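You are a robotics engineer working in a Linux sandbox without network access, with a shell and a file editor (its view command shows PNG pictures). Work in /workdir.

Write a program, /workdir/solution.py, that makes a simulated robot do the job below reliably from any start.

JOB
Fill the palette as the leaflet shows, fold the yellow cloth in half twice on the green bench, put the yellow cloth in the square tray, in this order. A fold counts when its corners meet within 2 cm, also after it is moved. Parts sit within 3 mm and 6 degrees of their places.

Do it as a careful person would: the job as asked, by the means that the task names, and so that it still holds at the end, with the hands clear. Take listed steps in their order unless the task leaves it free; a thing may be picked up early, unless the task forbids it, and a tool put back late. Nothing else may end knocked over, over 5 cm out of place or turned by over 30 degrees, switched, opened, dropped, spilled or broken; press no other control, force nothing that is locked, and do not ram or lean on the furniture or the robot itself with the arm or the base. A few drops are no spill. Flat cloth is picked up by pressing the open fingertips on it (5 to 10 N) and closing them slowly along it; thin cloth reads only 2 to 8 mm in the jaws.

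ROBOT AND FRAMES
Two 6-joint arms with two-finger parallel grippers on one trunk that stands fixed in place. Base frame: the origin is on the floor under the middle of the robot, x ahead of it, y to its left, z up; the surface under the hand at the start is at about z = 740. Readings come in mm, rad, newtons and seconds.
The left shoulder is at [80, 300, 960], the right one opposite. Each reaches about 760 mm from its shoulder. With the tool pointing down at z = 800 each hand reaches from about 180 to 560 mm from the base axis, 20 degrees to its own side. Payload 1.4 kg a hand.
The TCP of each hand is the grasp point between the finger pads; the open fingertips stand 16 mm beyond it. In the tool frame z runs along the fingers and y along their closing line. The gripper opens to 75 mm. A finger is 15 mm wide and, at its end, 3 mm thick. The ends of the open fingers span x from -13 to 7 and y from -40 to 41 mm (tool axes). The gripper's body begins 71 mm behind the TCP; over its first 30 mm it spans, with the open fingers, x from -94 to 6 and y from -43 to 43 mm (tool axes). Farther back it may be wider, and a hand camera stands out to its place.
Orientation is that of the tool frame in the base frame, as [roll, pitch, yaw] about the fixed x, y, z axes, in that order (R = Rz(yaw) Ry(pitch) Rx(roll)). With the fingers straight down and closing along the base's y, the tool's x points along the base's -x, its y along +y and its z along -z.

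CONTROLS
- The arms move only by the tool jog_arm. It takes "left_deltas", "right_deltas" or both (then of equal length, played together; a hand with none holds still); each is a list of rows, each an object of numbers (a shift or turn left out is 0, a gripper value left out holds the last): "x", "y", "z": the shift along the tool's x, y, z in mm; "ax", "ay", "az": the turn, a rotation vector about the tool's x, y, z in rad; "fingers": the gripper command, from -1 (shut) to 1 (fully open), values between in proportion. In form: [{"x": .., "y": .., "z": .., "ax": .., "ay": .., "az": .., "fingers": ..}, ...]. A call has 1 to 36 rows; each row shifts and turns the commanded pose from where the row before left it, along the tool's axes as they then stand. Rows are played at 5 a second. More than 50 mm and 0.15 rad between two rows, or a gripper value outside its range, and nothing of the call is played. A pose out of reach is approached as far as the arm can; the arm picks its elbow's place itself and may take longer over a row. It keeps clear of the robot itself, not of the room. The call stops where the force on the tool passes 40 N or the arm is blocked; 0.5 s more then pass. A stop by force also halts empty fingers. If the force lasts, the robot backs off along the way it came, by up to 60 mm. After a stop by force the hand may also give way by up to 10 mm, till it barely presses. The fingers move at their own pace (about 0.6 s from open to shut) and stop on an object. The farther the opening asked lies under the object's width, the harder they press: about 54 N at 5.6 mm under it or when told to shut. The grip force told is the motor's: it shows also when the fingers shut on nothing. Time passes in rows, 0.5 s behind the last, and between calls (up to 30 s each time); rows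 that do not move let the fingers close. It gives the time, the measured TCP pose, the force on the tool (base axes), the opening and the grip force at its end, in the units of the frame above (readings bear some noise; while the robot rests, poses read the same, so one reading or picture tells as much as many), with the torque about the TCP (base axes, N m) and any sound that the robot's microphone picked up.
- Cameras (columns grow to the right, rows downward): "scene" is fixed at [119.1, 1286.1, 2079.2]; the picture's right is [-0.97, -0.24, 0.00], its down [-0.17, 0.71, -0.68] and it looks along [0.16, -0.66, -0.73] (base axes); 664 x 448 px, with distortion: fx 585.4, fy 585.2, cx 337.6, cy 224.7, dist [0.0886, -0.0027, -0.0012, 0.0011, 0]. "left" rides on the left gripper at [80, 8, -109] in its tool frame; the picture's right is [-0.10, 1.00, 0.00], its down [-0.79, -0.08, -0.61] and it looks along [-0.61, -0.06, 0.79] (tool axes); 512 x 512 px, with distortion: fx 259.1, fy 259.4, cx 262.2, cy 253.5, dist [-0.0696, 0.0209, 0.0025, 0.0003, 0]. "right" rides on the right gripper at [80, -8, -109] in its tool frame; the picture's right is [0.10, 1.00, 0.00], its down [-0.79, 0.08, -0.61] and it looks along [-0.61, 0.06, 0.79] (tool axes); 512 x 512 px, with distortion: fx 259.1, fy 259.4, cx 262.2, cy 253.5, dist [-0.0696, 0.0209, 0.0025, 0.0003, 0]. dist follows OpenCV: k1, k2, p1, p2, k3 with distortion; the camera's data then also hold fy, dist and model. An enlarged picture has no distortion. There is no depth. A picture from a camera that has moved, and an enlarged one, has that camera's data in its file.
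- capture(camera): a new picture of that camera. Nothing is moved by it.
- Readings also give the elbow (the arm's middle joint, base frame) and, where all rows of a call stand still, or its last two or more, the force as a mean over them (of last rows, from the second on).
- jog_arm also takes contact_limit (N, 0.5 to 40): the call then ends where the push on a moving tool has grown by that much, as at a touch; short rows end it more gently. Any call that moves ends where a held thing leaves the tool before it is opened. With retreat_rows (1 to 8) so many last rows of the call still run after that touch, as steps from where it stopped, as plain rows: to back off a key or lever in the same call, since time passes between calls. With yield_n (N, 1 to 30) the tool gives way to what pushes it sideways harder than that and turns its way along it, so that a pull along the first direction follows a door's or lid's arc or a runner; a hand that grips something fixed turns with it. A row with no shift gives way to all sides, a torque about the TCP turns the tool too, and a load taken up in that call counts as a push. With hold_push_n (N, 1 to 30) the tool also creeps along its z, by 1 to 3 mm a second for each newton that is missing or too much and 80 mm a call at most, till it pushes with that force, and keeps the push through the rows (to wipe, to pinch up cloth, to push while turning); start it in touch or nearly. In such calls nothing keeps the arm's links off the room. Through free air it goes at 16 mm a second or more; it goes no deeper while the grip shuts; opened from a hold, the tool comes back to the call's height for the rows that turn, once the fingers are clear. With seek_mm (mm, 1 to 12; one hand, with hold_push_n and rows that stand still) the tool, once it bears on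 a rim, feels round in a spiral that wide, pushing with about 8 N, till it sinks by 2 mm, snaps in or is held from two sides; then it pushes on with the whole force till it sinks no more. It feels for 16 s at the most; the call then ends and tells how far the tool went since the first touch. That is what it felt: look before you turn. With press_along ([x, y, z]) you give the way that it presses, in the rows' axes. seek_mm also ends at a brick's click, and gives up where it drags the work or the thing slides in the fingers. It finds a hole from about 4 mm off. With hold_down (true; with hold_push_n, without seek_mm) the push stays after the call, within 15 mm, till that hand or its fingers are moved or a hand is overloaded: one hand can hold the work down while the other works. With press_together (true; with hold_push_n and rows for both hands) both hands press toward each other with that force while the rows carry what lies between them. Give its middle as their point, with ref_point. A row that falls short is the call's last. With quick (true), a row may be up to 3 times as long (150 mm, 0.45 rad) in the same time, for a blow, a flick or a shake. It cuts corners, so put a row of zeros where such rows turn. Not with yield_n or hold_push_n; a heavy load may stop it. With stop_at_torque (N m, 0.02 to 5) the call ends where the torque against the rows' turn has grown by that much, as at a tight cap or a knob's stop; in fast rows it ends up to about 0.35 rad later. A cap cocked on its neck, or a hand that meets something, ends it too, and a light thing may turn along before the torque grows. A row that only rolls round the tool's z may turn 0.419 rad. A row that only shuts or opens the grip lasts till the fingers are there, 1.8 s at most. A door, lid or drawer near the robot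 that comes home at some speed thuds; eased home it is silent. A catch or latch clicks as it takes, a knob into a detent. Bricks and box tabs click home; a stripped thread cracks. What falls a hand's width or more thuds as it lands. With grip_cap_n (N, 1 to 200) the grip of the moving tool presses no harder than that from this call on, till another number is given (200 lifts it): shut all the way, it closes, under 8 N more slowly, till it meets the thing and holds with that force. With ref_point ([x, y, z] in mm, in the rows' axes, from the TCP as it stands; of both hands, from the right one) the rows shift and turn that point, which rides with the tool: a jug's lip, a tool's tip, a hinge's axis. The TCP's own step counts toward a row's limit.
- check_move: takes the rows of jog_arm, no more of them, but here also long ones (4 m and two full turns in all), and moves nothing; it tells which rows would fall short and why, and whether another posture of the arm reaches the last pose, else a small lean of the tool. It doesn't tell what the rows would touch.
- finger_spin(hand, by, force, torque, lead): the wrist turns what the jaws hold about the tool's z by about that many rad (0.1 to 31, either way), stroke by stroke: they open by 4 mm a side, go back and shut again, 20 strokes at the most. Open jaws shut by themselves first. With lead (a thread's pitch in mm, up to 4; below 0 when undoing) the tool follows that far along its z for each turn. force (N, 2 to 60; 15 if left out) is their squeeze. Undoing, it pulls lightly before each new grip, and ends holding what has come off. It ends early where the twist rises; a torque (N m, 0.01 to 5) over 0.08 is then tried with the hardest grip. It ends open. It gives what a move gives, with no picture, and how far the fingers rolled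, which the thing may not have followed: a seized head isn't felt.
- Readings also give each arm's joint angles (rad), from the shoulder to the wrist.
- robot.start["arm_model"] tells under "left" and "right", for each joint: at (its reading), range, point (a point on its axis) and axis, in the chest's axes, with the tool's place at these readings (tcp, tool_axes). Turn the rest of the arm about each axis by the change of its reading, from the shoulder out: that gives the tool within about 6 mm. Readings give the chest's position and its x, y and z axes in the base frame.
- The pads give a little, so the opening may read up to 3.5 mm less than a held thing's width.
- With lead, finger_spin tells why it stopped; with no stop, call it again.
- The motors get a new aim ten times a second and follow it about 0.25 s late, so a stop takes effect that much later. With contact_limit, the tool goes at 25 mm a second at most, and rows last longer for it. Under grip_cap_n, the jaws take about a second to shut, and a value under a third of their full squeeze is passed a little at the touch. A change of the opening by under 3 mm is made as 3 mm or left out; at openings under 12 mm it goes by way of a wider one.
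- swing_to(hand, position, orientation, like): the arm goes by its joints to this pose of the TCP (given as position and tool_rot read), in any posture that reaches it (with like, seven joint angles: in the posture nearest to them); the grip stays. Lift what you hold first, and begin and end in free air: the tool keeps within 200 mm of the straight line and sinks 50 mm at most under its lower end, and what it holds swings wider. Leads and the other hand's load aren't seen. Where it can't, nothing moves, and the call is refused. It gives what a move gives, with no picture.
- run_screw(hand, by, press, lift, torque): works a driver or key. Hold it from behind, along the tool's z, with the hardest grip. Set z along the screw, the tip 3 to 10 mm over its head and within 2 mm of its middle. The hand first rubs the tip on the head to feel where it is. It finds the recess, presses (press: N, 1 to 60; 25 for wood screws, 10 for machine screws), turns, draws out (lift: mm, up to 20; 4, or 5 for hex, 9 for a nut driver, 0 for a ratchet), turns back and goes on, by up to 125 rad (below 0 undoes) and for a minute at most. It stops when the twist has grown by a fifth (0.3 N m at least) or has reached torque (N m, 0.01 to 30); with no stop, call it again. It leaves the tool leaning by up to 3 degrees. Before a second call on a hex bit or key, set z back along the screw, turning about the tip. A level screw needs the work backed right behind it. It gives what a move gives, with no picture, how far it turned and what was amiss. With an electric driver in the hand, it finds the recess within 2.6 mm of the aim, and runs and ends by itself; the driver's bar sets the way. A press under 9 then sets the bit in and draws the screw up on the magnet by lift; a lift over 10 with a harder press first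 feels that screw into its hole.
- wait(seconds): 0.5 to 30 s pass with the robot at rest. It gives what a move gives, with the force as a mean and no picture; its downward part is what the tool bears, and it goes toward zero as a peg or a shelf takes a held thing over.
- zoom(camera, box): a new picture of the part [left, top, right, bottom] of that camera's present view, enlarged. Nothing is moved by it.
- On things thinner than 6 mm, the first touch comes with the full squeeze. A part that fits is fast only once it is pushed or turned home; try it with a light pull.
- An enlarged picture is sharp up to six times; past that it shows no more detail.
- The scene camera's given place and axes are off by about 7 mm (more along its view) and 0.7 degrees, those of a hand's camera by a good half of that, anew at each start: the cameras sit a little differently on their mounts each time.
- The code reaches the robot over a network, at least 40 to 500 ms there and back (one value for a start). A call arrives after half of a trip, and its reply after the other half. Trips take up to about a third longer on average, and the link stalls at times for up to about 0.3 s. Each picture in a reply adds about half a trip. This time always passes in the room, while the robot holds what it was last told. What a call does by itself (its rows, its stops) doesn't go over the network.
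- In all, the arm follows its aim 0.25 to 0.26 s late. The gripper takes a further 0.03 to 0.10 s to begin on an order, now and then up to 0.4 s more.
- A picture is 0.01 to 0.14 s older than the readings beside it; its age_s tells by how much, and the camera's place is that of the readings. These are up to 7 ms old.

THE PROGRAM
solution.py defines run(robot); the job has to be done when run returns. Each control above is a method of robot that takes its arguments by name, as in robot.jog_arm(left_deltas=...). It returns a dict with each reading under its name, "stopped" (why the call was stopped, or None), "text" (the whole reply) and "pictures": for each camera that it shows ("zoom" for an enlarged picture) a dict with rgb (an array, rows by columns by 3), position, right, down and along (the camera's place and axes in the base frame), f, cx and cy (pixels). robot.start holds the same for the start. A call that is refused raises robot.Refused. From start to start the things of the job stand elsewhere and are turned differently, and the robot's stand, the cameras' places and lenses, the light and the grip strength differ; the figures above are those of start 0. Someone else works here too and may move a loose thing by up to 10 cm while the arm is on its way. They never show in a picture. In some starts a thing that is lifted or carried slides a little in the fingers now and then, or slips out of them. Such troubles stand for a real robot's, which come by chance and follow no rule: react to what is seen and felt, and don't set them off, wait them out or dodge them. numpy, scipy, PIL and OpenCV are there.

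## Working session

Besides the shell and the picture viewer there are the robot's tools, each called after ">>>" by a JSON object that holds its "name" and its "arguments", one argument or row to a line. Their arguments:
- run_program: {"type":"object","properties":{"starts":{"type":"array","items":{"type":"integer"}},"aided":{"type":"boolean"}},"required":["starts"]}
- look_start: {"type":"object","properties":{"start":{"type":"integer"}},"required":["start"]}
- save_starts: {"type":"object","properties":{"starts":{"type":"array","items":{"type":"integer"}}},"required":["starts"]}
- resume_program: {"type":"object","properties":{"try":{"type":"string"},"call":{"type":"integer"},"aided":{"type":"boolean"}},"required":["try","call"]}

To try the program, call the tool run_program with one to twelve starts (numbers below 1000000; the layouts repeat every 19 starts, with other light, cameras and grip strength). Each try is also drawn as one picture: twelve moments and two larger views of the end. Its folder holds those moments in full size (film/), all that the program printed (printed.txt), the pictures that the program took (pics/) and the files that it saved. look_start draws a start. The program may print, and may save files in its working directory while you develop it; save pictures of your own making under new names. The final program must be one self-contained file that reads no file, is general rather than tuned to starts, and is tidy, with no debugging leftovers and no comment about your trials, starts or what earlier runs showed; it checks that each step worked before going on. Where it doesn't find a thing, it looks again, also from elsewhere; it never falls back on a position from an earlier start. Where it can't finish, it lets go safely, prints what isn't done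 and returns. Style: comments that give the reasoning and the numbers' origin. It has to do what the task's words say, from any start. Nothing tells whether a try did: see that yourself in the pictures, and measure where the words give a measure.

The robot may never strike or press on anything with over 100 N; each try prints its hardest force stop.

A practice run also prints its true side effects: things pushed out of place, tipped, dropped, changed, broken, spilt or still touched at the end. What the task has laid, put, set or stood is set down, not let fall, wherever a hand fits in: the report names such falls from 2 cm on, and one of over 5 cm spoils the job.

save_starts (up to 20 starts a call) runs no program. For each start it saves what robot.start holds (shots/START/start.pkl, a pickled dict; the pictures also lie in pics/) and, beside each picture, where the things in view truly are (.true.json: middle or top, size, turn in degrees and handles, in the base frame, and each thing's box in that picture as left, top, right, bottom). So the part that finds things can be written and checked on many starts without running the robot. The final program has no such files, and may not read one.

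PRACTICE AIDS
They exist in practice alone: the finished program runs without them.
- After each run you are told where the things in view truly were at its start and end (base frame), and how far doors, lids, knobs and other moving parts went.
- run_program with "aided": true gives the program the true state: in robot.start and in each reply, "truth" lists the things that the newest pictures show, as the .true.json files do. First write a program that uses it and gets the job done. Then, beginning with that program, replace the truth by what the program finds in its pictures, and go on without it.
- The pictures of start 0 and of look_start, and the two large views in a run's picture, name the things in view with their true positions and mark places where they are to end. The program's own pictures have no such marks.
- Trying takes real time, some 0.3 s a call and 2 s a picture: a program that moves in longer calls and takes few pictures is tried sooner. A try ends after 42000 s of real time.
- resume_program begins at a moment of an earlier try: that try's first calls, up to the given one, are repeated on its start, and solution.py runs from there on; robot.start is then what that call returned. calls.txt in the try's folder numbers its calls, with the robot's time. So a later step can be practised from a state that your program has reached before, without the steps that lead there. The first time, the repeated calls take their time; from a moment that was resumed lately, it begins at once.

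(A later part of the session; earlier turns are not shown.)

>>> {"name": "run_program", "arguments": {
  "starts": [19,6,9,7,2,10,4,21,25,14,26,28],
  "aided": true
}}

```text
start 19: the program ran to its end; ended at 354 s after 219 calls; force stops 0; side effects: quay tray was pushed out of place; picture: runs/051_start19/film.png
truly, at the start (base frame, mm): china palette middle [254.0, 324.0, 748.0], turned -87.0 degrees; yellow paint pan middle [501.0, 333.0, 749.0], turned 176.0 degrees; orange paint pan middle [309.0, 170.0, 749.0], turned 100.0 degrees; red paint pan middle [450.0, 298.0, 758.0], turned 0.0 degrees; purple paint pan middle [443.0, 368.0, 758.0], turned 105.0 degrees; blue paint pan middle [463.0, 200.0, 755.0], turned -171.0 degrees; green paint pan middle [395.0, 299.0, 758.0], turned 86.0 degrees; brown paint pan middle [467.0, 443.0, 758.0], turned 19.0 degrees; black paint pan middle [366.0, 158.0, 749.0], turned -22.0 degrees; yellow cloth middle [393.0, 13.0, 759.0], its own corners [[321.0, 6.0, 741.0], [405.0, -57.0, 741.0], [456.0, -59.0, 741.0], [457.0, 156.0, 741.0]], 27% lying open; green bench top [550.0, 250.0, 740.0], turned -90.0 degrees; square tray top [305.0, -291.0, 745.0], turned -82.0 degrees; pan board middle [415.0, 330.0, 744.0], turned -90.0 degrees; square tray middle [305.0, -291.0, 755.0], turned -82.0 degrees
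truly, at the end (base frame, mm): china palette middle [254.0, 324.0, 748.0], turned -87.0 degrees; yellow paint pan middle [501.0, 333.0, 749.0], turned 176.0 degrees; orange paint pan middle [276.0, 384.0, 765.0], turned 90.0 degrees; red paint pan middle [450.0, 298.0, 758.0], turned 0.0 degrees; purple paint pan middle [443.0, 368.0, 758.0], turned 105.0 degrees; blue paint pan middle [275.0, 343.0, 765.0], turned -87.0 degrees; green paint pan middle [395.0, 299.0, 758.0], turned 86.0 degrees; brown paint pan middle [467.0, 443.0, 758.0], turned 19.0 degrees; black paint pan middle [280.0, 296.0, 765.0], turned 90.0 degrees; yellow cloth middle [343.0, 117.0, 747.0], its own corners [[257.0, 173.0, 741.0], [261.0, 199.0, 759.0], [304.0, 81.0, 756.0], [277.0, 177.0, 741.0]], 27% lying open; green bench top [550.0, 250.0, 740.0], turned -90.0 degrees; square tray top [362.0, -296.0, 745.0], turned -90.0 degrees; pan board middle [415.0, 330.0, 744.0], turned -90.0 degrees; square tray middle [362.0, -296.0, 755.0], turned -90.0 degrees; palette leaflet middle [728.0, 270.0, 873.0], turned -108.0 degrees
rounds 2 fold1 [5, 10] call 171 481
fold2 126 call 219 717
real 717 353.7

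start 6: the program ran to its end; ended at 436 s after 294 calls; force stops 0; side effects: quay tray was pushed out of place; quay cloth is still touched; picture: runs/051_start6/film.png
truly, at the start (base frame, mm): china palette middle [308.0, 319.0, 748.0], turned -83.0 degrees; yellow paint pan middle [583.0, 380.0, 749.0], turned 164.0 degrees; orange paint pan middle [419.0, 216.0, 749.0], turned -5.0 degrees; red paint pan middle [509.0, 373.0, 758.0], turned 118.0 degrees; purple paint pan middle [517.0, 426.0, 758.0], turned -71.0 degrees; blue paint pan middle [560.0, 216.0, 749.0], turned -49.0 degrees; green paint pan middle [430.0, 411.0, 758.0], turned 0.0 degrees; brown paint pan middle [503.0, 499.0, 758.0], turned 125.0 degrees; black paint pan middle [433.0, 314.0, 758.0], turned 170.0 degrees; yellow cloth middle [404.0, 81.0, 760.0], its own corners [[336.0, 107.0, 741.0], [390.0, 15.0, 741.0], [444.0, -7.0, 741.0], [530.0, 174.0, 741.0]], 25% lying open; green bench top [600.0, 300.0, 740.0], turned -90.0 degrees; square tray top [339.0, -134.0, 745.0], turned -94.0 degrees; square tray middle [339.0, -134.0, 755.0], turned -94.0 degrees; pan board middle [465.0, 380.0, 744.0], turned -90.0 degrees
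truly, at the end (base frame, mm): china palette middle [308.0, 319.0, 748.0], turned -83.0 degrees; yellow paint pan middle [583.0, 380.0, 749.0], turned 164.0 degrees; orange paint pan middle [327.0, 381.0, 765.0], turned 90.0 degrees; red paint pan middle [509.0, 373.0, 758.0], turned 118.0 degrees; purple paint pan middle [517.0, 426.0, 758.0], turned -71.0 degrees; blue paint pan middle [335.0, 335.0, 765.0], turned -91.0 degrees; green paint pan middle [430.0, 411.0, 758.0], turned 0.0 degrees; brown paint pan middle [503.0, 499.0, 758.0], turned 125.0 degrees; black paint pan middle [433.0, 314.0, 758.0], turned 170.0 degrees; yellow cloth middle [337.0, 130.0, 746.0], its own corners [[232.0, 150.0, 741.0], [234.0, 191.0, 750.0], [257.0, 174.0, 747.0], [257.0, 167.0, 741.0]], 28% lying open; green bench top [600.0, 300.0, 740.0], turned -90.0 degrees; square tray top [361.0, -82.0, 745.0], turned -80.0 degrees; square tray middle [361.0, -82.0, 755.0], turned -80.0 degrees; pan board middle [465.0, 380.0, 744.0], turned -90.0 degrees; palette leaflet middle [791.0, 375.0, 873.0], turned -98.0 degrees
rounds 2 fold1 [8, 16] call 181 441
fold2 46 call 229 655
pat 44 True call 251 689
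EXC Disturbed("the jaws don't catch the cloth") [('main', 2541), ('put_in_tray', 2347), ('plough', 2234)]
real 896 436.0

start 9: the program ran to its end; ended at 404 s after 297 calls; force stops 0; side effects: quay tray was pushed out of place; quay cloth is still touched; picture: runs/051_start9/film.png
truly, at the start (base frame, mm): china palette middle [354.0, 339.0, 748.0], turned -90.0 degrees; yellow paint pan middle [645.0, 393.0, 749.0], turned -19.0 degrees; orange paint pan middle [433.0, 200.0, 749.0], turned -57.0 degrees; red paint pan middle [541.0, 381.0, 758.0], turned -19.0 degrees; purple paint pan middle [480.0, 474.0, 758.0], turned -90.0 degrees; blue paint pan middle [550.0, 285.0, 758.0], turned -90.0 degrees; green paint pan middle [502.0, 204.0, 749.0], turned -137.0 degrees; brown paint pan middle [569.0, 480.0, 758.0], turned -53.0 degrees; black paint pan middle [480.0, 348.0, 758.0], turned -90.0 degrees; yellow cloth middle [432.0, 95.0, 759.0], its own corners [[364.0, 108.0, 741.0], [425.0, 18.0, 741.0], [474.0, 13.0, 741.0], [548.0, 186.0, 743.0]], 24% lying open; green bench top [650.0, 300.0, 740.0], turned -90.0 degrees; square tray top [395.0, -236.0, 745.0], turned -99.0 degrees; pan board middle [515.0, 380.0, 744.0], turned -90.0 degrees; square tray middle [395.0, -236.0, 755.0], turned -99.0 degrees
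truly, at the end (base frame, mm): china palette middle [354.0, 339.0, 748.0], turned -90.0 degrees; yellow paint pan middle [645.0, 393.0, 749.0], turned -19.0 degrees; orange paint pan middle [381.0, 397.0, 765.0], turned -90.0 degrees; red paint pan middle [541.0, 381.0, 758.0], turned -19.0 degrees; purple paint pan middle [480.0, 474.0, 758.0], turned -90.0 degrees; blue paint pan middle [550.0, 285.0, 758.0], turned -90.0 degrees; green paint pan middle [380.0, 354.0, 765.0], turned -90.0 degrees; brown paint pan middle [569.0, 480.0, 758.0], turned -53.0 degrees; black paint pan middle [480.0, 348.0, 758.0], turned -90.0 degrees; yellow cloth middle [346.0, 141.0, 748.0], its own corners [[250.0, 191.0, 744.0], [254.0, 184.0, 750.0], [261.0, 173.0, 757.0], [251.0, 184.0, 743.0]], 24% lying open; green bench top [650.0, 300.0, 740.0], turned -90.0 degrees; square tray top [381.0, -68.0, 745.0], turned -79.0 degrees; square tray middle [381.0, -68.0, 755.0], turned -79.0 degrees; pan board middle [515.0, 380.0, 744.0], turned -90.0 degrees
rounds 2 fold1 [9, 24] call 180 459
fold2 34 call 230 657
pat 31 True call 251 686
EXC Disturbed("the jaws don't catch the cloth") [('main', 2541), ('put_in_tray', 2347), ('plough', 2234)]
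real 897 403.7

start 7: the program ran to its end; ended at 413 s after 239 calls; force stops 0; side effects: quay tray was pushed out of place; picture: runs/051_start7/film.png
truly, at the start (base frame, mm): china palette middle [255.0, 320.0, 748.0], turned -90.0 degrees; yellow paint pan middle [425.0, 325.0, 758.0], turned -51.0 degrees; orange paint pan middle [317.0, 171.0, 749.0], turned -30.0 degrees; red paint pan middle [441.0, 168.0, 749.0], turned -30.0 degrees; purple paint pan middle [347.0, 429.0, 758.0], turned 177.0 degrees; blue paint pan middle [531.0, 336.0, 749.0], turned 86.0 degrees; green paint pan middle [367.0, 355.0, 758.0], turned 16.0 degrees; brown paint pan middle [484.0, 436.0, 758.0], turned -150.0 degrees; black paint pan middle [384.0, 149.0, 749.0], turned -83.0 degrees; yellow cloth middle [395.0, 17.0, 760.0], its own corners [[338.0, 48.0, 741.0], [375.0, -58.0, 741.0], [427.0, -63.0, 742.0], [515.0, 122.0, 741.0]], 28% lying open; green bench top [550.0, 250.0, 740.0], turned -90.0 degrees; square tray top [301.0, -227.0, 745.0], turned -81.0 degrees; square tray middle [301.0, -227.0, 755.0], turned -81.0 degrees; pan board middle [413.0, 334.0, 744.0], turned -91.0 degrees
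truly, at the end (base frame, mm): china palette middle [255.0, 320.0, 748.0], turned -90.0 degrees; yellow paint pan middle [425.0, 325.0, 758.0], turned -51.0 degrees; orange paint pan middle [278.0, 378.0, 765.0], turned -92.0 degrees; red paint pan middle [287.0, 335.0, 765.0], turned -112.0 degrees; purple paint pan middle [347.0, 429.0, 758.0], turned 177.0 degrees; blue paint pan middle [531.0, 336.0, 749.0], turned 86.0 degrees; green paint pan middle [367.0, 355.0, 758.0], turned 16.0 degrees; brown paint pan middle [484.0, 436.0, 758.0], turned -150.0 degrees; black paint pan middle [281.0, 291.0, 765.0], turned -90.0 degrees; yellow cloth middle [354.0, 24.0, 744.0], its own corners [[289.0, 172.0, 753.0], [336.0, -75.0, 743.0], [303.0, -133.0, 741.0], [287.0, 178.0, 755.0]], 45% lying open; green bench top [550.0, 250.0, 740.0], turned -90.0 degrees; square tray top [365.0, -288.0, 745.0], turned -91.0 degrees; pan board middle [413.0, 334.0, 744.0], turned -91.0 degrees; square tray middle [365.0, -288.0, 755.0], turned -91.0 degrees; palette leaflet middle [720.0, 333.0, 873.0], turned -94.0 degrees
rounds 3 fold1 [7, 67] call 239 769
real 769 411.8

start 2: the program ran to its end; ended at 444 s after 310 calls; force stops 0; side effects: quay tray was pushed out of place; quay cloth is still touched; picture: runs/051_start2/film.png
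truly, at the start (base frame, mm): china palette middle [308.0, 375.0, 748.0], turned -95.0 degrees; yellow paint pan middle [577.0, 383.0, 749.0], turned 132.0 degrees; orange paint pan middle [397.0, 215.0, 749.0], turned -163.0 degrees; red paint pan middle [500.0, 348.0, 758.0], turned 0.0 degrees; purple paint pan middle [479.0, 419.0, 758.0], turned -91.0 degrees; blue paint pan middle [472.0, 226.0, 749.0], turned -121.0 degrees; green paint pan middle [441.0, 356.0, 758.0], turned 65.0 degrees; brown paint pan middle [548.0, 498.0, 754.0], turned 169.0 degrees; black paint pan middle [314.0, 205.0, 749.0], turned 27.0 degrees; yellow cloth middle [431.0, 45.0, 760.0], its own corners [[369.0, 46.0, 741.0], [443.0, -25.0, 741.0], [477.0, -25.0, 741.0], [461.0, 190.0, 741.0]], 28% lying open; green bench top [600.0, 300.0, 740.0], turned -90.0 degrees; square tray top [325.0, -214.0, 745.0], turned -85.0 degrees; square tray middle [325.0, -214.0, 755.0], turned -85.0 degrees; pan board middle [465.0, 380.0, 744.0], turned -90.0 degrees
truly, at the end (base frame, mm): china palette middle [308.0, 375.0, 748.0], turned -95.0 degrees; yellow paint pan middle [577.0, 383.0, 749.0], turned 132.0 degrees; red paint pan middle [500.0, 348.0, 758.0], turned 0.0 degrees; purple paint pan middle [479.0, 419.0, 758.0], turned -91.0 degrees; blue paint pan middle [333.0, 388.0, 765.0], turned -90.0 degrees; green paint pan middle [441.0, 356.0, 758.0], turned 65.0 degrees; brown paint pan middle [548.0, 498.0, 754.0], turned 169.0 degrees; yellow cloth middle [356.0, 159.0, 746.0], its own corners [[261.0, 199.0, 741.0], [253.0, 190.0, 751.0], [261.0, 185.0, 750.0], [260.0, 191.0, 741.0]], 25% lying open; green bench top [600.0, 300.0, 740.0], turned -90.0 degrees; square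 tray top [369.0, -61.0, 745.0], turned -80.0 degrees; square tray middle [369.0, -61.0, 755.0], turned -80.0 degrees; pan board middle [465.0, 380.0, 744.0], turned -90.0 degrees; palette leaflet middle [785.0, 270.0, 873.0], turned -69.0 degrees; painted wood block middle [470.0, -300.0, 563.0], turned -90.0 degrees
rounds 2 fold1 [16, 23] call 194 463
fold2 21 call 243 650
pat 22 True call 266 679
EXC Disturbed("the jaws don't catch the cloth") [('main', 2541), ('put_in_tray', 2347), ('plough', 2234)]
real 878 444.1

start 10: the program ran to its end; ended at 444 s after 321 calls; force stops 0; side effects: quay tray was pushed out of place; quay cloth is still touched; picture: runs/051_start10/film.png
truly, at the start (base frame, mm): china palette middle [360.0, 318.0, 748.0], turned -90.0 degrees; yellow paint pan middle [613.0, 333.0, 753.0], turned -176.0 degrees; orange paint pan middle [447.0, 168.0, 749.0], turned -30.0 degrees; red paint pan middle [640.0, 296.0, 749.0], turned 178.0 degrees; purple paint pan middle [573.0, 380.0, 758.0], turned 86.0 degrees; blue paint pan middle [591.0, 165.0, 749.0], turned -60.0 degrees; green paint pan middle [516.0, 146.0, 749.0], turned 19.0 degrees; brown paint pan middle [479.0, 460.0, 755.0], turned 32.0 degrees; black paint pan middle [474.0, 332.0, 758.0], turned -102.0 degrees; yellow cloth middle [508.0, -8.0, 766.0], its own corners [[425.0, -3.0, 741.0], [488.0, -82.0, 741.0], [539.0, -84.0, 741.0], [587.0, 113.0, 741.0]], 24% lying open; green bench top [650.0, 250.0, 740.0], turned -90.0 degrees; square tray top [422.0, -273.0, 745.0], turned -86.0 degrees; square tray middle [422.0, -273.0, 755.0], turned -86.0 degrees
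truly, at the end (base frame, mm): china palette middle [360.0, 318.0, 748.0], turned -90.0 degrees; yellow paint pan middle [613.0, 333.0, 753.0], turned -176.0 degrees; orange paint pan middle [386.0, 376.0, 765.0], turned -91.0 degrees; red paint pan middle [640.0, 296.0, 749.0], turned 178.0 degrees; purple paint pan middle [573.0, 380.0, 758.0], turned 86.0 degrees; blue paint pan middle [393.0, 331.0, 765.0], turned -104.0 degrees; green paint pan middle [387.0, 287.0, 765.0], turned 90.0 degrees; brown paint pan middle [479.0, 460.0, 755.0], turned 32.0 degrees; black paint pan middle [512.0, 288.0, 758.0], turned -101.0 degrees; yellow cloth middle [368.0, 115.0, 747.0], its own corners [[277.0, 148.0, 747.0], [281.0, 184.0, 755.0], [285.0, 157.0, 760.0], [274.0, 151.0, 745.0]], 25% lying open; green bench top [650.0, 250.0, 740.0], turned -90.0 degrees; square tray top [378.0, -104.0, 745.0], turned -87.0 degrees; square tray middle [378.0, -104.0, 755.0], turned -87.0 degrees; pan board middle [515.0, 330.0, 744.0], turned -90.0 degrees; palette leaflet middle [845.0, 265.0, 873.0], turned -108.0 degrees
rounds 2 fold1 [6, 23] call 208 514
fold2 38 call 256 695
pat 37 True call 278 722
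EXC Disturbed("the jaws don't catch the cloth") [('main', 2541), ('put_in_tray', 2347), ('plough', 2234)]
real 940 443.8

start 4: the program ran to its end; ended at 276 s after 202 calls; force stops 0; side effects: quay tray was pushed out of place; quay cloth is still touched; picture: runs/051_start4/film.png
truly, at the start (base frame, mm): china palette middle [256.0, 243.0, 748.0], turned -97.0 degrees; yellow paint pan middle [438.0, 207.0, 758.0], turned -149.0 degrees; orange paint pan middle [380.0, 185.0, 758.0], turned -90.0 degrees; red paint pan middle [449.0, 107.0, 749.0], turned -100.0 degrees; purple paint pan middle [349.0, 408.0, 756.0], turned 135.0 degrees; blue paint pan middle [530.0, 308.0, 749.0], turned -5.0 degrees; green paint pan middle [380.0, 311.0, 758.0], turned 0.0 degrees; brown paint pan middle [406.0, 375.0, 758.0], turned 38.0 degrees; black paint pan middle [384.0, 113.0, 749.0], turned -75.0 degrees; yellow cloth middle [333.0, -68.0, 763.0], its own corners [[260.0, -47.0, 741.0], [304.0, -156.0, 741.0], [362.0, -157.0, 741.0], [400.0, 37.0, 742.0]], 24% lying open; green bench top [550.0, 200.0, 740.0], turned -90.0 degrees; square tray top [307.0, -304.0, 745.0], turned -88.0 degrees; pan board middle [415.0, 280.0, 744.0], turned -90.0 degrees; square tray middle [307.0, -304.0, 755.0], turned -88.0 degrees
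truly, at the end (base frame, mm): china palette middle [256.0, 243.0, 748.0], turned -97.0 degrees; yellow paint pan middle [438.0, 207.0, 758.0], turned -149.0 degrees; orange paint pan middle [380.0, 185.0, 758.0], turned -90.0 degrees; red paint pan middle [293.0, 300.0, 765.0], turned -90.0 degrees; purple paint pan middle [349.0, 408.0, 756.0], turned 135.0 degrees; blue paint pan middle [530.0, 308.0, 749.0], turned -5.0 degrees; green paint pan middle [380.0, 311.0, 758.0], turned 0.0 degrees; brown paint pan middle [406.0, 375.0, 758.0], turned 38.0 degrees; black paint pan middle [283.0, 257.0, 765.0], turned -90.0 degrees; yellow cloth middle [437.0, -4.0, 745.0], its own corners [[313.0, 138.0, 750.0], [315.0, -148.0, 741.0], [608.0, -130.0, 749.0], [583.0, 74.0, 741.0]], 79% lying open; green bench top [550.0, 200.0, 740.0], turned -90.0 degrees; square tray top [361.0, -367.0, 745.0], turned -91.0 degrees; pan board middle [415.0, 280.0, 744.0], turned -90.0 degrees; square tray middle [361.0, -367.0, 755.0], turned -91.0 degrees; palette leaflet middle [724.0, 217.0, 873.0], turned -77.0 degrees
EXC KeyboardInterrupt('watchdog troubles') [('main', 2530), ('spread_and_fold', 2520), ('put_down', 1980), ('fingers', 330), ('send', 263), ('g', 2385)]
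real 494 276.0

start 21: the program ran to its end; ended at 388 s after 288 calls; force stops 0; side effects: quay tray was pushed out of place; quay cloth is still touched; picture: runs/051_start21/film.png
truly, at the start (base frame, mm): china palette middle [308.0, 375.0, 748.0], turned -95.0 degrees; yellow paint pan middle [577.0, 383.0, 749.0], turned 132.0 degrees; orange paint pan middle [397.0, 215.0, 749.0], turned -163.0 degrees; red paint pan middle [500.0, 348.0, 758.0], turned 0.0 degrees; purple paint pan middle [479.0, 419.0, 758.0], turned -91.0 degrees; blue paint pan middle [472.0, 226.0, 749.0], turned -121.0 degrees; green paint pan middle [441.0, 356.0, 758.0], turned 65.0 degrees; brown paint pan middle [548.0, 498.0, 754.0], turned 169.0 degrees; black paint pan middle [314.0, 205.0, 749.0], turned 27.0 degrees; yellow cloth middle [431.0, 45.0, 760.0], its own corners [[369.0, 46.0, 741.0], [443.0, -25.0, 741.0], [477.0, -25.0, 741.0], [461.0, 190.0, 741.0]], 28% lying open; green bench top [600.0, 300.0, 740.0], turned -90.0 degrees; square tray top [325.0, -214.0, 745.0], turned -85.0 degrees; pan board middle [465.0, 380.0, 744.0], turned -90.0 degrees; square tray middle [325.0, -214.0, 755.0], turned -85.0 degrees
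truly, at the end (base frame, mm): china palette middle [308.0, 375.0, 748.0], turned -95.0 degrees; yellow paint pan middle [577.0, 383.0, 749.0], turned 132.0 degrees; red paint pan middle [500.0, 348.0, 758.0], turned 0.0 degrees; purple paint pan middle [479.0, 419.0, 758.0], turned -91.0 degrees; blue paint pan middle [331.0, 390.0, 765.0], turned -91.0 degrees; green paint pan middle [441.0, 356.0, 758.0], turned 65.0 degrees; brown paint pan middle [548.0, 498.0, 754.0], turned 169.0 degrees; black paint pan middle [334.0, 348.0, 764.0], turned 91.0 degrees; yellow cloth middle [353.0, 163.0, 747.0], its own corners [[259.0, 205.0, 742.0], [261.0, 217.0, 753.0], [271.0, 199.0, 760.0], [260.0, 200.0, 741.0]], 24% lying open; green bench top [600.0, 300.0, 740.0], turned -90.0 degrees; square tray top [382.0, -45.0, 745.0], turned -77.0 degrees; square tray middle [382.0, -45.0, 755.0], turned -77.0 degrees; pan board middle [465.0, 380.0, 744.0], turned -90.0 degrees; palette leaflet middle [785.0, 270.0, 873.0], turned -69.0 degrees; painted wood block middle [470.0, -300.0, 563.0], turned -90.0 degrees
rounds 2 fold1 [10, 12] call 170 401
fold2 25 call 218 596
pat 25 True call 241 628
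EXC Disturbed("the jaws don't catch the cloth") [('main', 2541), ('put_in_tray', 2347), ('plough', 2234)]
real 820 388.0

start 25: the program ran to its end; ended at 385 s after 282 calls; force stops 0; side effects: quay cloth is still touched; picture: runs/051_start25/film.png
truly, at the start (base frame, mm): china palette middle [308.0, 319.0, 748.0], turned -83.0 degrees; yellow paint pan middle [583.0, 380.0, 749.0], turned 164.0 degrees; orange paint pan middle [419.0, 216.0, 749.0], turned -5.0 degrees; red paint pan middle [509.0, 373.0, 758.0], turned 118.0 degrees; purple paint pan middle [517.0, 426.0, 758.0], turned -71.0 degrees; blue paint pan middle [560.0, 216.0, 749.0], turned -49.0 degrees; green paint pan middle [430.0, 411.0, 758.0], turned 0.0 degrees; brown paint pan middle [503.0, 499.0, 758.0], turned 125.0 degrees; black paint pan middle [433.0, 314.0, 758.0], turned 170.0 degrees; yellow cloth middle [404.0, 81.0, 760.0], its own corners [[336.0, 107.0, 741.0], [390.0, 15.0, 741.0], [444.0, -7.0, 741.0], [530.0, 174.0, 741.0]], 25% lying open; green bench top [600.0, 300.0, 740.0], turned -90.0 degrees; square tray top [339.0, -134.0, 745.0], turned -94.0 degrees; square tray middle [339.0, -134.0, 755.0], turned -94.0 degrees; pan board middle [465.0, 380.0, 744.0], turned -90.0 degrees
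truly, at the end (base frame, mm): china palette middle [308.0, 319.0, 748.0], turned -83.0 degrees; yellow paint pan middle [583.0, 380.0, 749.0], turned 164.0 degrees; orange paint pan middle [328.0, 381.0, 765.0], turned 91.0 degrees; red paint pan middle [509.0, 373.0, 758.0], turned 118.0 degrees; purple paint pan middle [517.0, 426.0, 758.0], turned -71.0 degrees; blue paint pan middle [333.0, 337.0, 765.0], turned -89.0 degrees; green paint pan middle [430.0, 411.0, 758.0], turned 0.0 degrees; brown paint pan middle [503.0, 499.0, 758.0], turned 125.0 degrees; black paint pan middle [433.0, 314.0, 758.0], turned 170.0 degrees; yellow cloth middle [345.0, 103.0, 746.0], its own corners [[253.0, 162.0, 742.0], [262.0, 157.0, 750.0], [266.0, 140.0, 753.0], [253.0, 160.0, 741.0]], 25% lying open; green bench top [600.0, 300.0, 740.0], turned -90.0 degrees; square tray top [358.0, -116.0, 745.0], turned -86.0 degrees; square tray middle [358.0, -116.0, 755.0], turned -86.0 degrees; pan board middle [465.0, 380.0, 744.0], turned -90.0 degrees
rounds 2 fold1 [2, 12] call 168 441
fold2 36 call 217 649
pat 31 True call 239 679
EXC Disturbed("the jaws don't catch the cloth") [('main', 2541), ('put_in_tray', 2347), ('plough', 2234)]
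real 868 385.1

start 14: the program ran to its end; ended at 429 s after 315 calls; force stops 0; side effects: quay tray was pushed out of place; picture: runs/051_start14/film.png
truly, at the start (base frame, mm): china palette middle [305.0, 358.0, 748.0], turned -90.0 degrees; yellow paint pan middle [477.0, 335.0, 758.0], turned -20.0 degrees; orange paint pan middle [409.0, 321.0, 758.0], turned -132.0 degrees; red paint pan middle [595.0, 449.0, 749.0], turned -150.0 degrees; purple paint pan middle [403.0, 521.0, 758.0], turned -8.0 degrees; blue paint pan middle [503.0, 401.0, 758.0], turned 39.0 degrees; green paint pan middle [436.0, 452.0, 758.0], turned -143.0 degrees; brown paint pan middle [500.0, 524.0, 758.0], turned -90.0 degrees; black paint pan middle [434.0, 251.0, 749.0], turned -42.0 degrees; yellow cloth middle [472.0, 133.0, 760.0], its own corners [[409.0, 143.0, 741.0], [489.0, 73.0, 741.0], [540.0, 74.0, 741.0], [497.0, 280.0, 742.0]], 28% lying open; green bench top [600.0, 350.0, 740.0], turned -90.0 degrees; square tray top [352.0, -205.0, 745.0], turned -82.0 degrees; pan board middle [465.0, 430.0, 744.0], turned -90.0 degrees; square tray middle [352.0, -205.0, 755.0], turned -82.0 degrees
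truly, at the end (base frame, mm): china palette middle [305.0, 358.0, 748.0], turned -90.0 degrees; yellow paint pan middle [477.0, 335.0, 758.0], turned -20.0 degrees; orange paint pan middle [409.0, 321.0, 758.0], turned -132.0 degrees; red paint pan middle [595.0, 449.0, 749.0], turned -150.0 degrees; purple paint pan middle [403.0, 521.0, 758.0], turned -8.0 degrees; blue paint pan middle [503.0, 401.0, 758.0], turned 39.0 degrees; green paint pan middle [436.0, 452.0, 758.0], turned -143.0 degrees; brown paint pan middle [500.0, 524.0, 758.0], turned -90.0 degrees; black paint pan middle [434.0, 251.0, 749.0], turned -42.0 degrees; yellow cloth middle [381.0, -81.0, 750.0], its own corners [[308.0, -14.0, 750.0], [329.0, -5.0, 780.0], [298.0, -17.0, 747.0], [322.0, -5.0, 762.0]], 27% lying open; green bench top [600.0, 350.0, 740.0], turned -90.0 degrees; square tray top [379.0, -108.0, 745.0], turned -88.0 degrees; square tray middle [379.0, -108.0, 755.0], turned -88.0 degrees; pan board middle [465.0, 430.0, 744.0], turned -90.0 degrees
rounds 2 fold1 [9, 11] call 171 426
fold2 46 call 219 641
pat 44 True call 241 673
tray 47 call 298 958
EXC Disturbed("the jaws didn't close on the tray") [('main', 2543), ('slide_tray', 1587)]
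real 980 428.9

start 26: the program ran to its end; ended at 459 s after 329 calls; force stops 0; side effects: quay tray was pushed out of place; picture: runs/051_start26/film.png
truly, at the start (base frame, mm): china palette middle [255.0, 320.0, 748.0], turned -90.0 degrees; yellow paint pan middle [425.0, 325.0, 758.0], turned -51.0 degrees; orange paint pan middle [317.0, 171.0, 749.0], turned -30.0 degrees; red paint pan middle [441.0, 168.0, 749.0], turned -30.0 degrees; purple paint pan middle [347.0, 429.0, 758.0], turned 177.0 degrees; blue paint pan middle [531.0, 336.0, 749.0], turned 86.0 degrees; green paint pan middle [367.0, 355.0, 758.0], turned 16.0 degrees; brown paint pan middle [484.0, 436.0, 758.0], turned -150.0 degrees; black paint pan middle [384.0, 149.0, 749.0], turned -83.0 degrees; yellow cloth middle [395.0, 17.0, 760.0], its own corners [[338.0, 48.0, 741.0], [375.0, -58.0, 741.0], [427.0, -63.0, 742.0], [515.0, 122.0, 741.0]], 28% lying open; green bench top [550.0, 250.0, 740.0], turned -90.0 degrees; square tray top [301.0, -227.0, 745.0], turned -81.0 degrees; pan board middle [413.0, 334.0, 744.0], turned -91.0 degrees; square tray middle [301.0, -227.0, 755.0], turned -81.0 degrees; palette leaflet middle [720.0, 333.0, 873.0], turned -94.0 degrees
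truly, at the end (base frame, mm): china palette middle [255.0, 320.0, 748.0], turned -90.0 degrees; yellow paint pan middle [425.0, 325.0, 758.0], turned -51.0 degrees; orange paint pan middle [279.0, 378.0, 765.0], turned -92.0 degrees; red paint pan middle [278.0, 333.0, 765.0], turned -90.0 degrees; purple paint pan middle [347.0, 429.0, 758.0], turned 177.0 degrees; blue paint pan middle [531.0, 336.0, 749.0], turned 86.0 degrees; green paint pan middle [367.0, 355.0, 758.0], turned 16.0 degrees; brown paint pan middle [484.0, 436.0, 758.0], turned -150.0 degrees; black paint pan middle [283.0, 295.0, 765.0], turned -85.0 degrees; yellow cloth middle [301.0, 84.0, 754.0], its own corners [[267.0, 242.0, 761.0], [275.0, 167.0, 745.0], [283.0, -114.0, 746.0], [412.0, 44.0, 741.0]], 35% lying open; green bench top [550.0, 250.0, 740.0], turned -90.0 degrees; pan board middle [413.0, 334.0, 744.0], turned -91.0 degrees; square tray middle [361.0, -292.0, 755.0], turned -90.0 degrees; palette leaflet middle [720.0, 333.0, 873.0], turned -94.0 degrees
not flat
real 1123 458.8

start 28: the program ran to its end; ended at 456 s after 298 calls; force stops 0; side effects: quay tray was pushed out of place; quay cloth is still touched; picture: runs/051_start28/film.png
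truly, at the start (base frame, mm): china palette middle [354.0, 339.0, 748.0], turned -90.0 degrees; yellow paint pan middle [645.0, 393.0, 749.0], turned -19.0 degrees; orange paint pan middle [433.0, 200.0, 749.0], turned -57.0 degrees; red paint pan middle [541.0, 381.0, 758.0], turned -19.0 degrees; purple paint pan middle [480.0, 474.0, 758.0], turned -90.0 degrees; blue paint pan middle [550.0, 285.0, 758.0], turned -90.0 degrees; green paint pan middle [502.0, 204.0, 749.0], turned -137.0 degrees; brown paint pan middle [569.0, 480.0, 758.0], turned -53.0 degrees; black paint pan middle [480.0, 348.0, 758.0], turned -90.0 degrees; yellow cloth middle [432.0, 95.0, 759.0], its own corners [[364.0, 108.0, 741.0], [425.0, 18.0, 741.0], [474.0, 13.0, 741.0], [548.0, 186.0, 743.0]], 24% lying open; green bench top [650.0, 300.0, 740.0], turned -90.0 degrees; square tray top [395.0, -236.0, 745.0], turned -99.0 degrees; pan board middle [515.0, 380.0, 744.0], turned -90.0 degrees; square tray middle [395.0, -236.0, 755.0], turned -99.0 degrees
truly, at the end (base frame, mm): china palette middle [354.0, 339.0, 748.0], turned -90.0 degrees; yellow paint pan middle [645.0, 393.0, 749.0], turned -19.0 degrees; orange paint pan middle [381.0, 399.0, 765.0], turned -90.0 degrees; red paint pan middle [541.0, 381.0, 758.0], turned -19.0 degrees; purple paint pan middle [480.0, 474.0, 758.0], turned -90.0 degrees; blue paint pan middle [550.0, 285.0, 758.0], turned -90.0 degrees; green paint pan middle [384.0, 348.0, 765.0], turned -94.0 degrees; brown paint pan middle [569.0, 480.0, 758.0], turned -53.0 degrees; black paint pan middle [480.0, 348.0, 758.0], turned -90.0 degrees; yellow cloth middle [363.0, 143.0, 746.0], its own corners [[272.0, 187.0, 741.0], [262.0,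 183.0, 746.0], [264.0, 178.0, 748.0], [272.0, 177.0, 741.0]], 25% lying open; green bench top [650.0, 300.0, 740.0], turned -90.0 degrees; square tray top [391.0, -61.0, 745.0], turned -77.0 degrees; square tray middle [391.0, -61.0, 755.0], turned -77.0 degrees; pan board middle [515.0, 380.0, 744.0], turned -90.0 degrees
rounds 2 fold1 [11, 13] call 181 477
fold2 15 call 233 705
pat 15 True call 256 745
EXC Disturbed("the jaws don't catch the cloth") [('main', 2541), ('put_in_tray', 2347), ('plough', 2234)]
real 924 455.7
```

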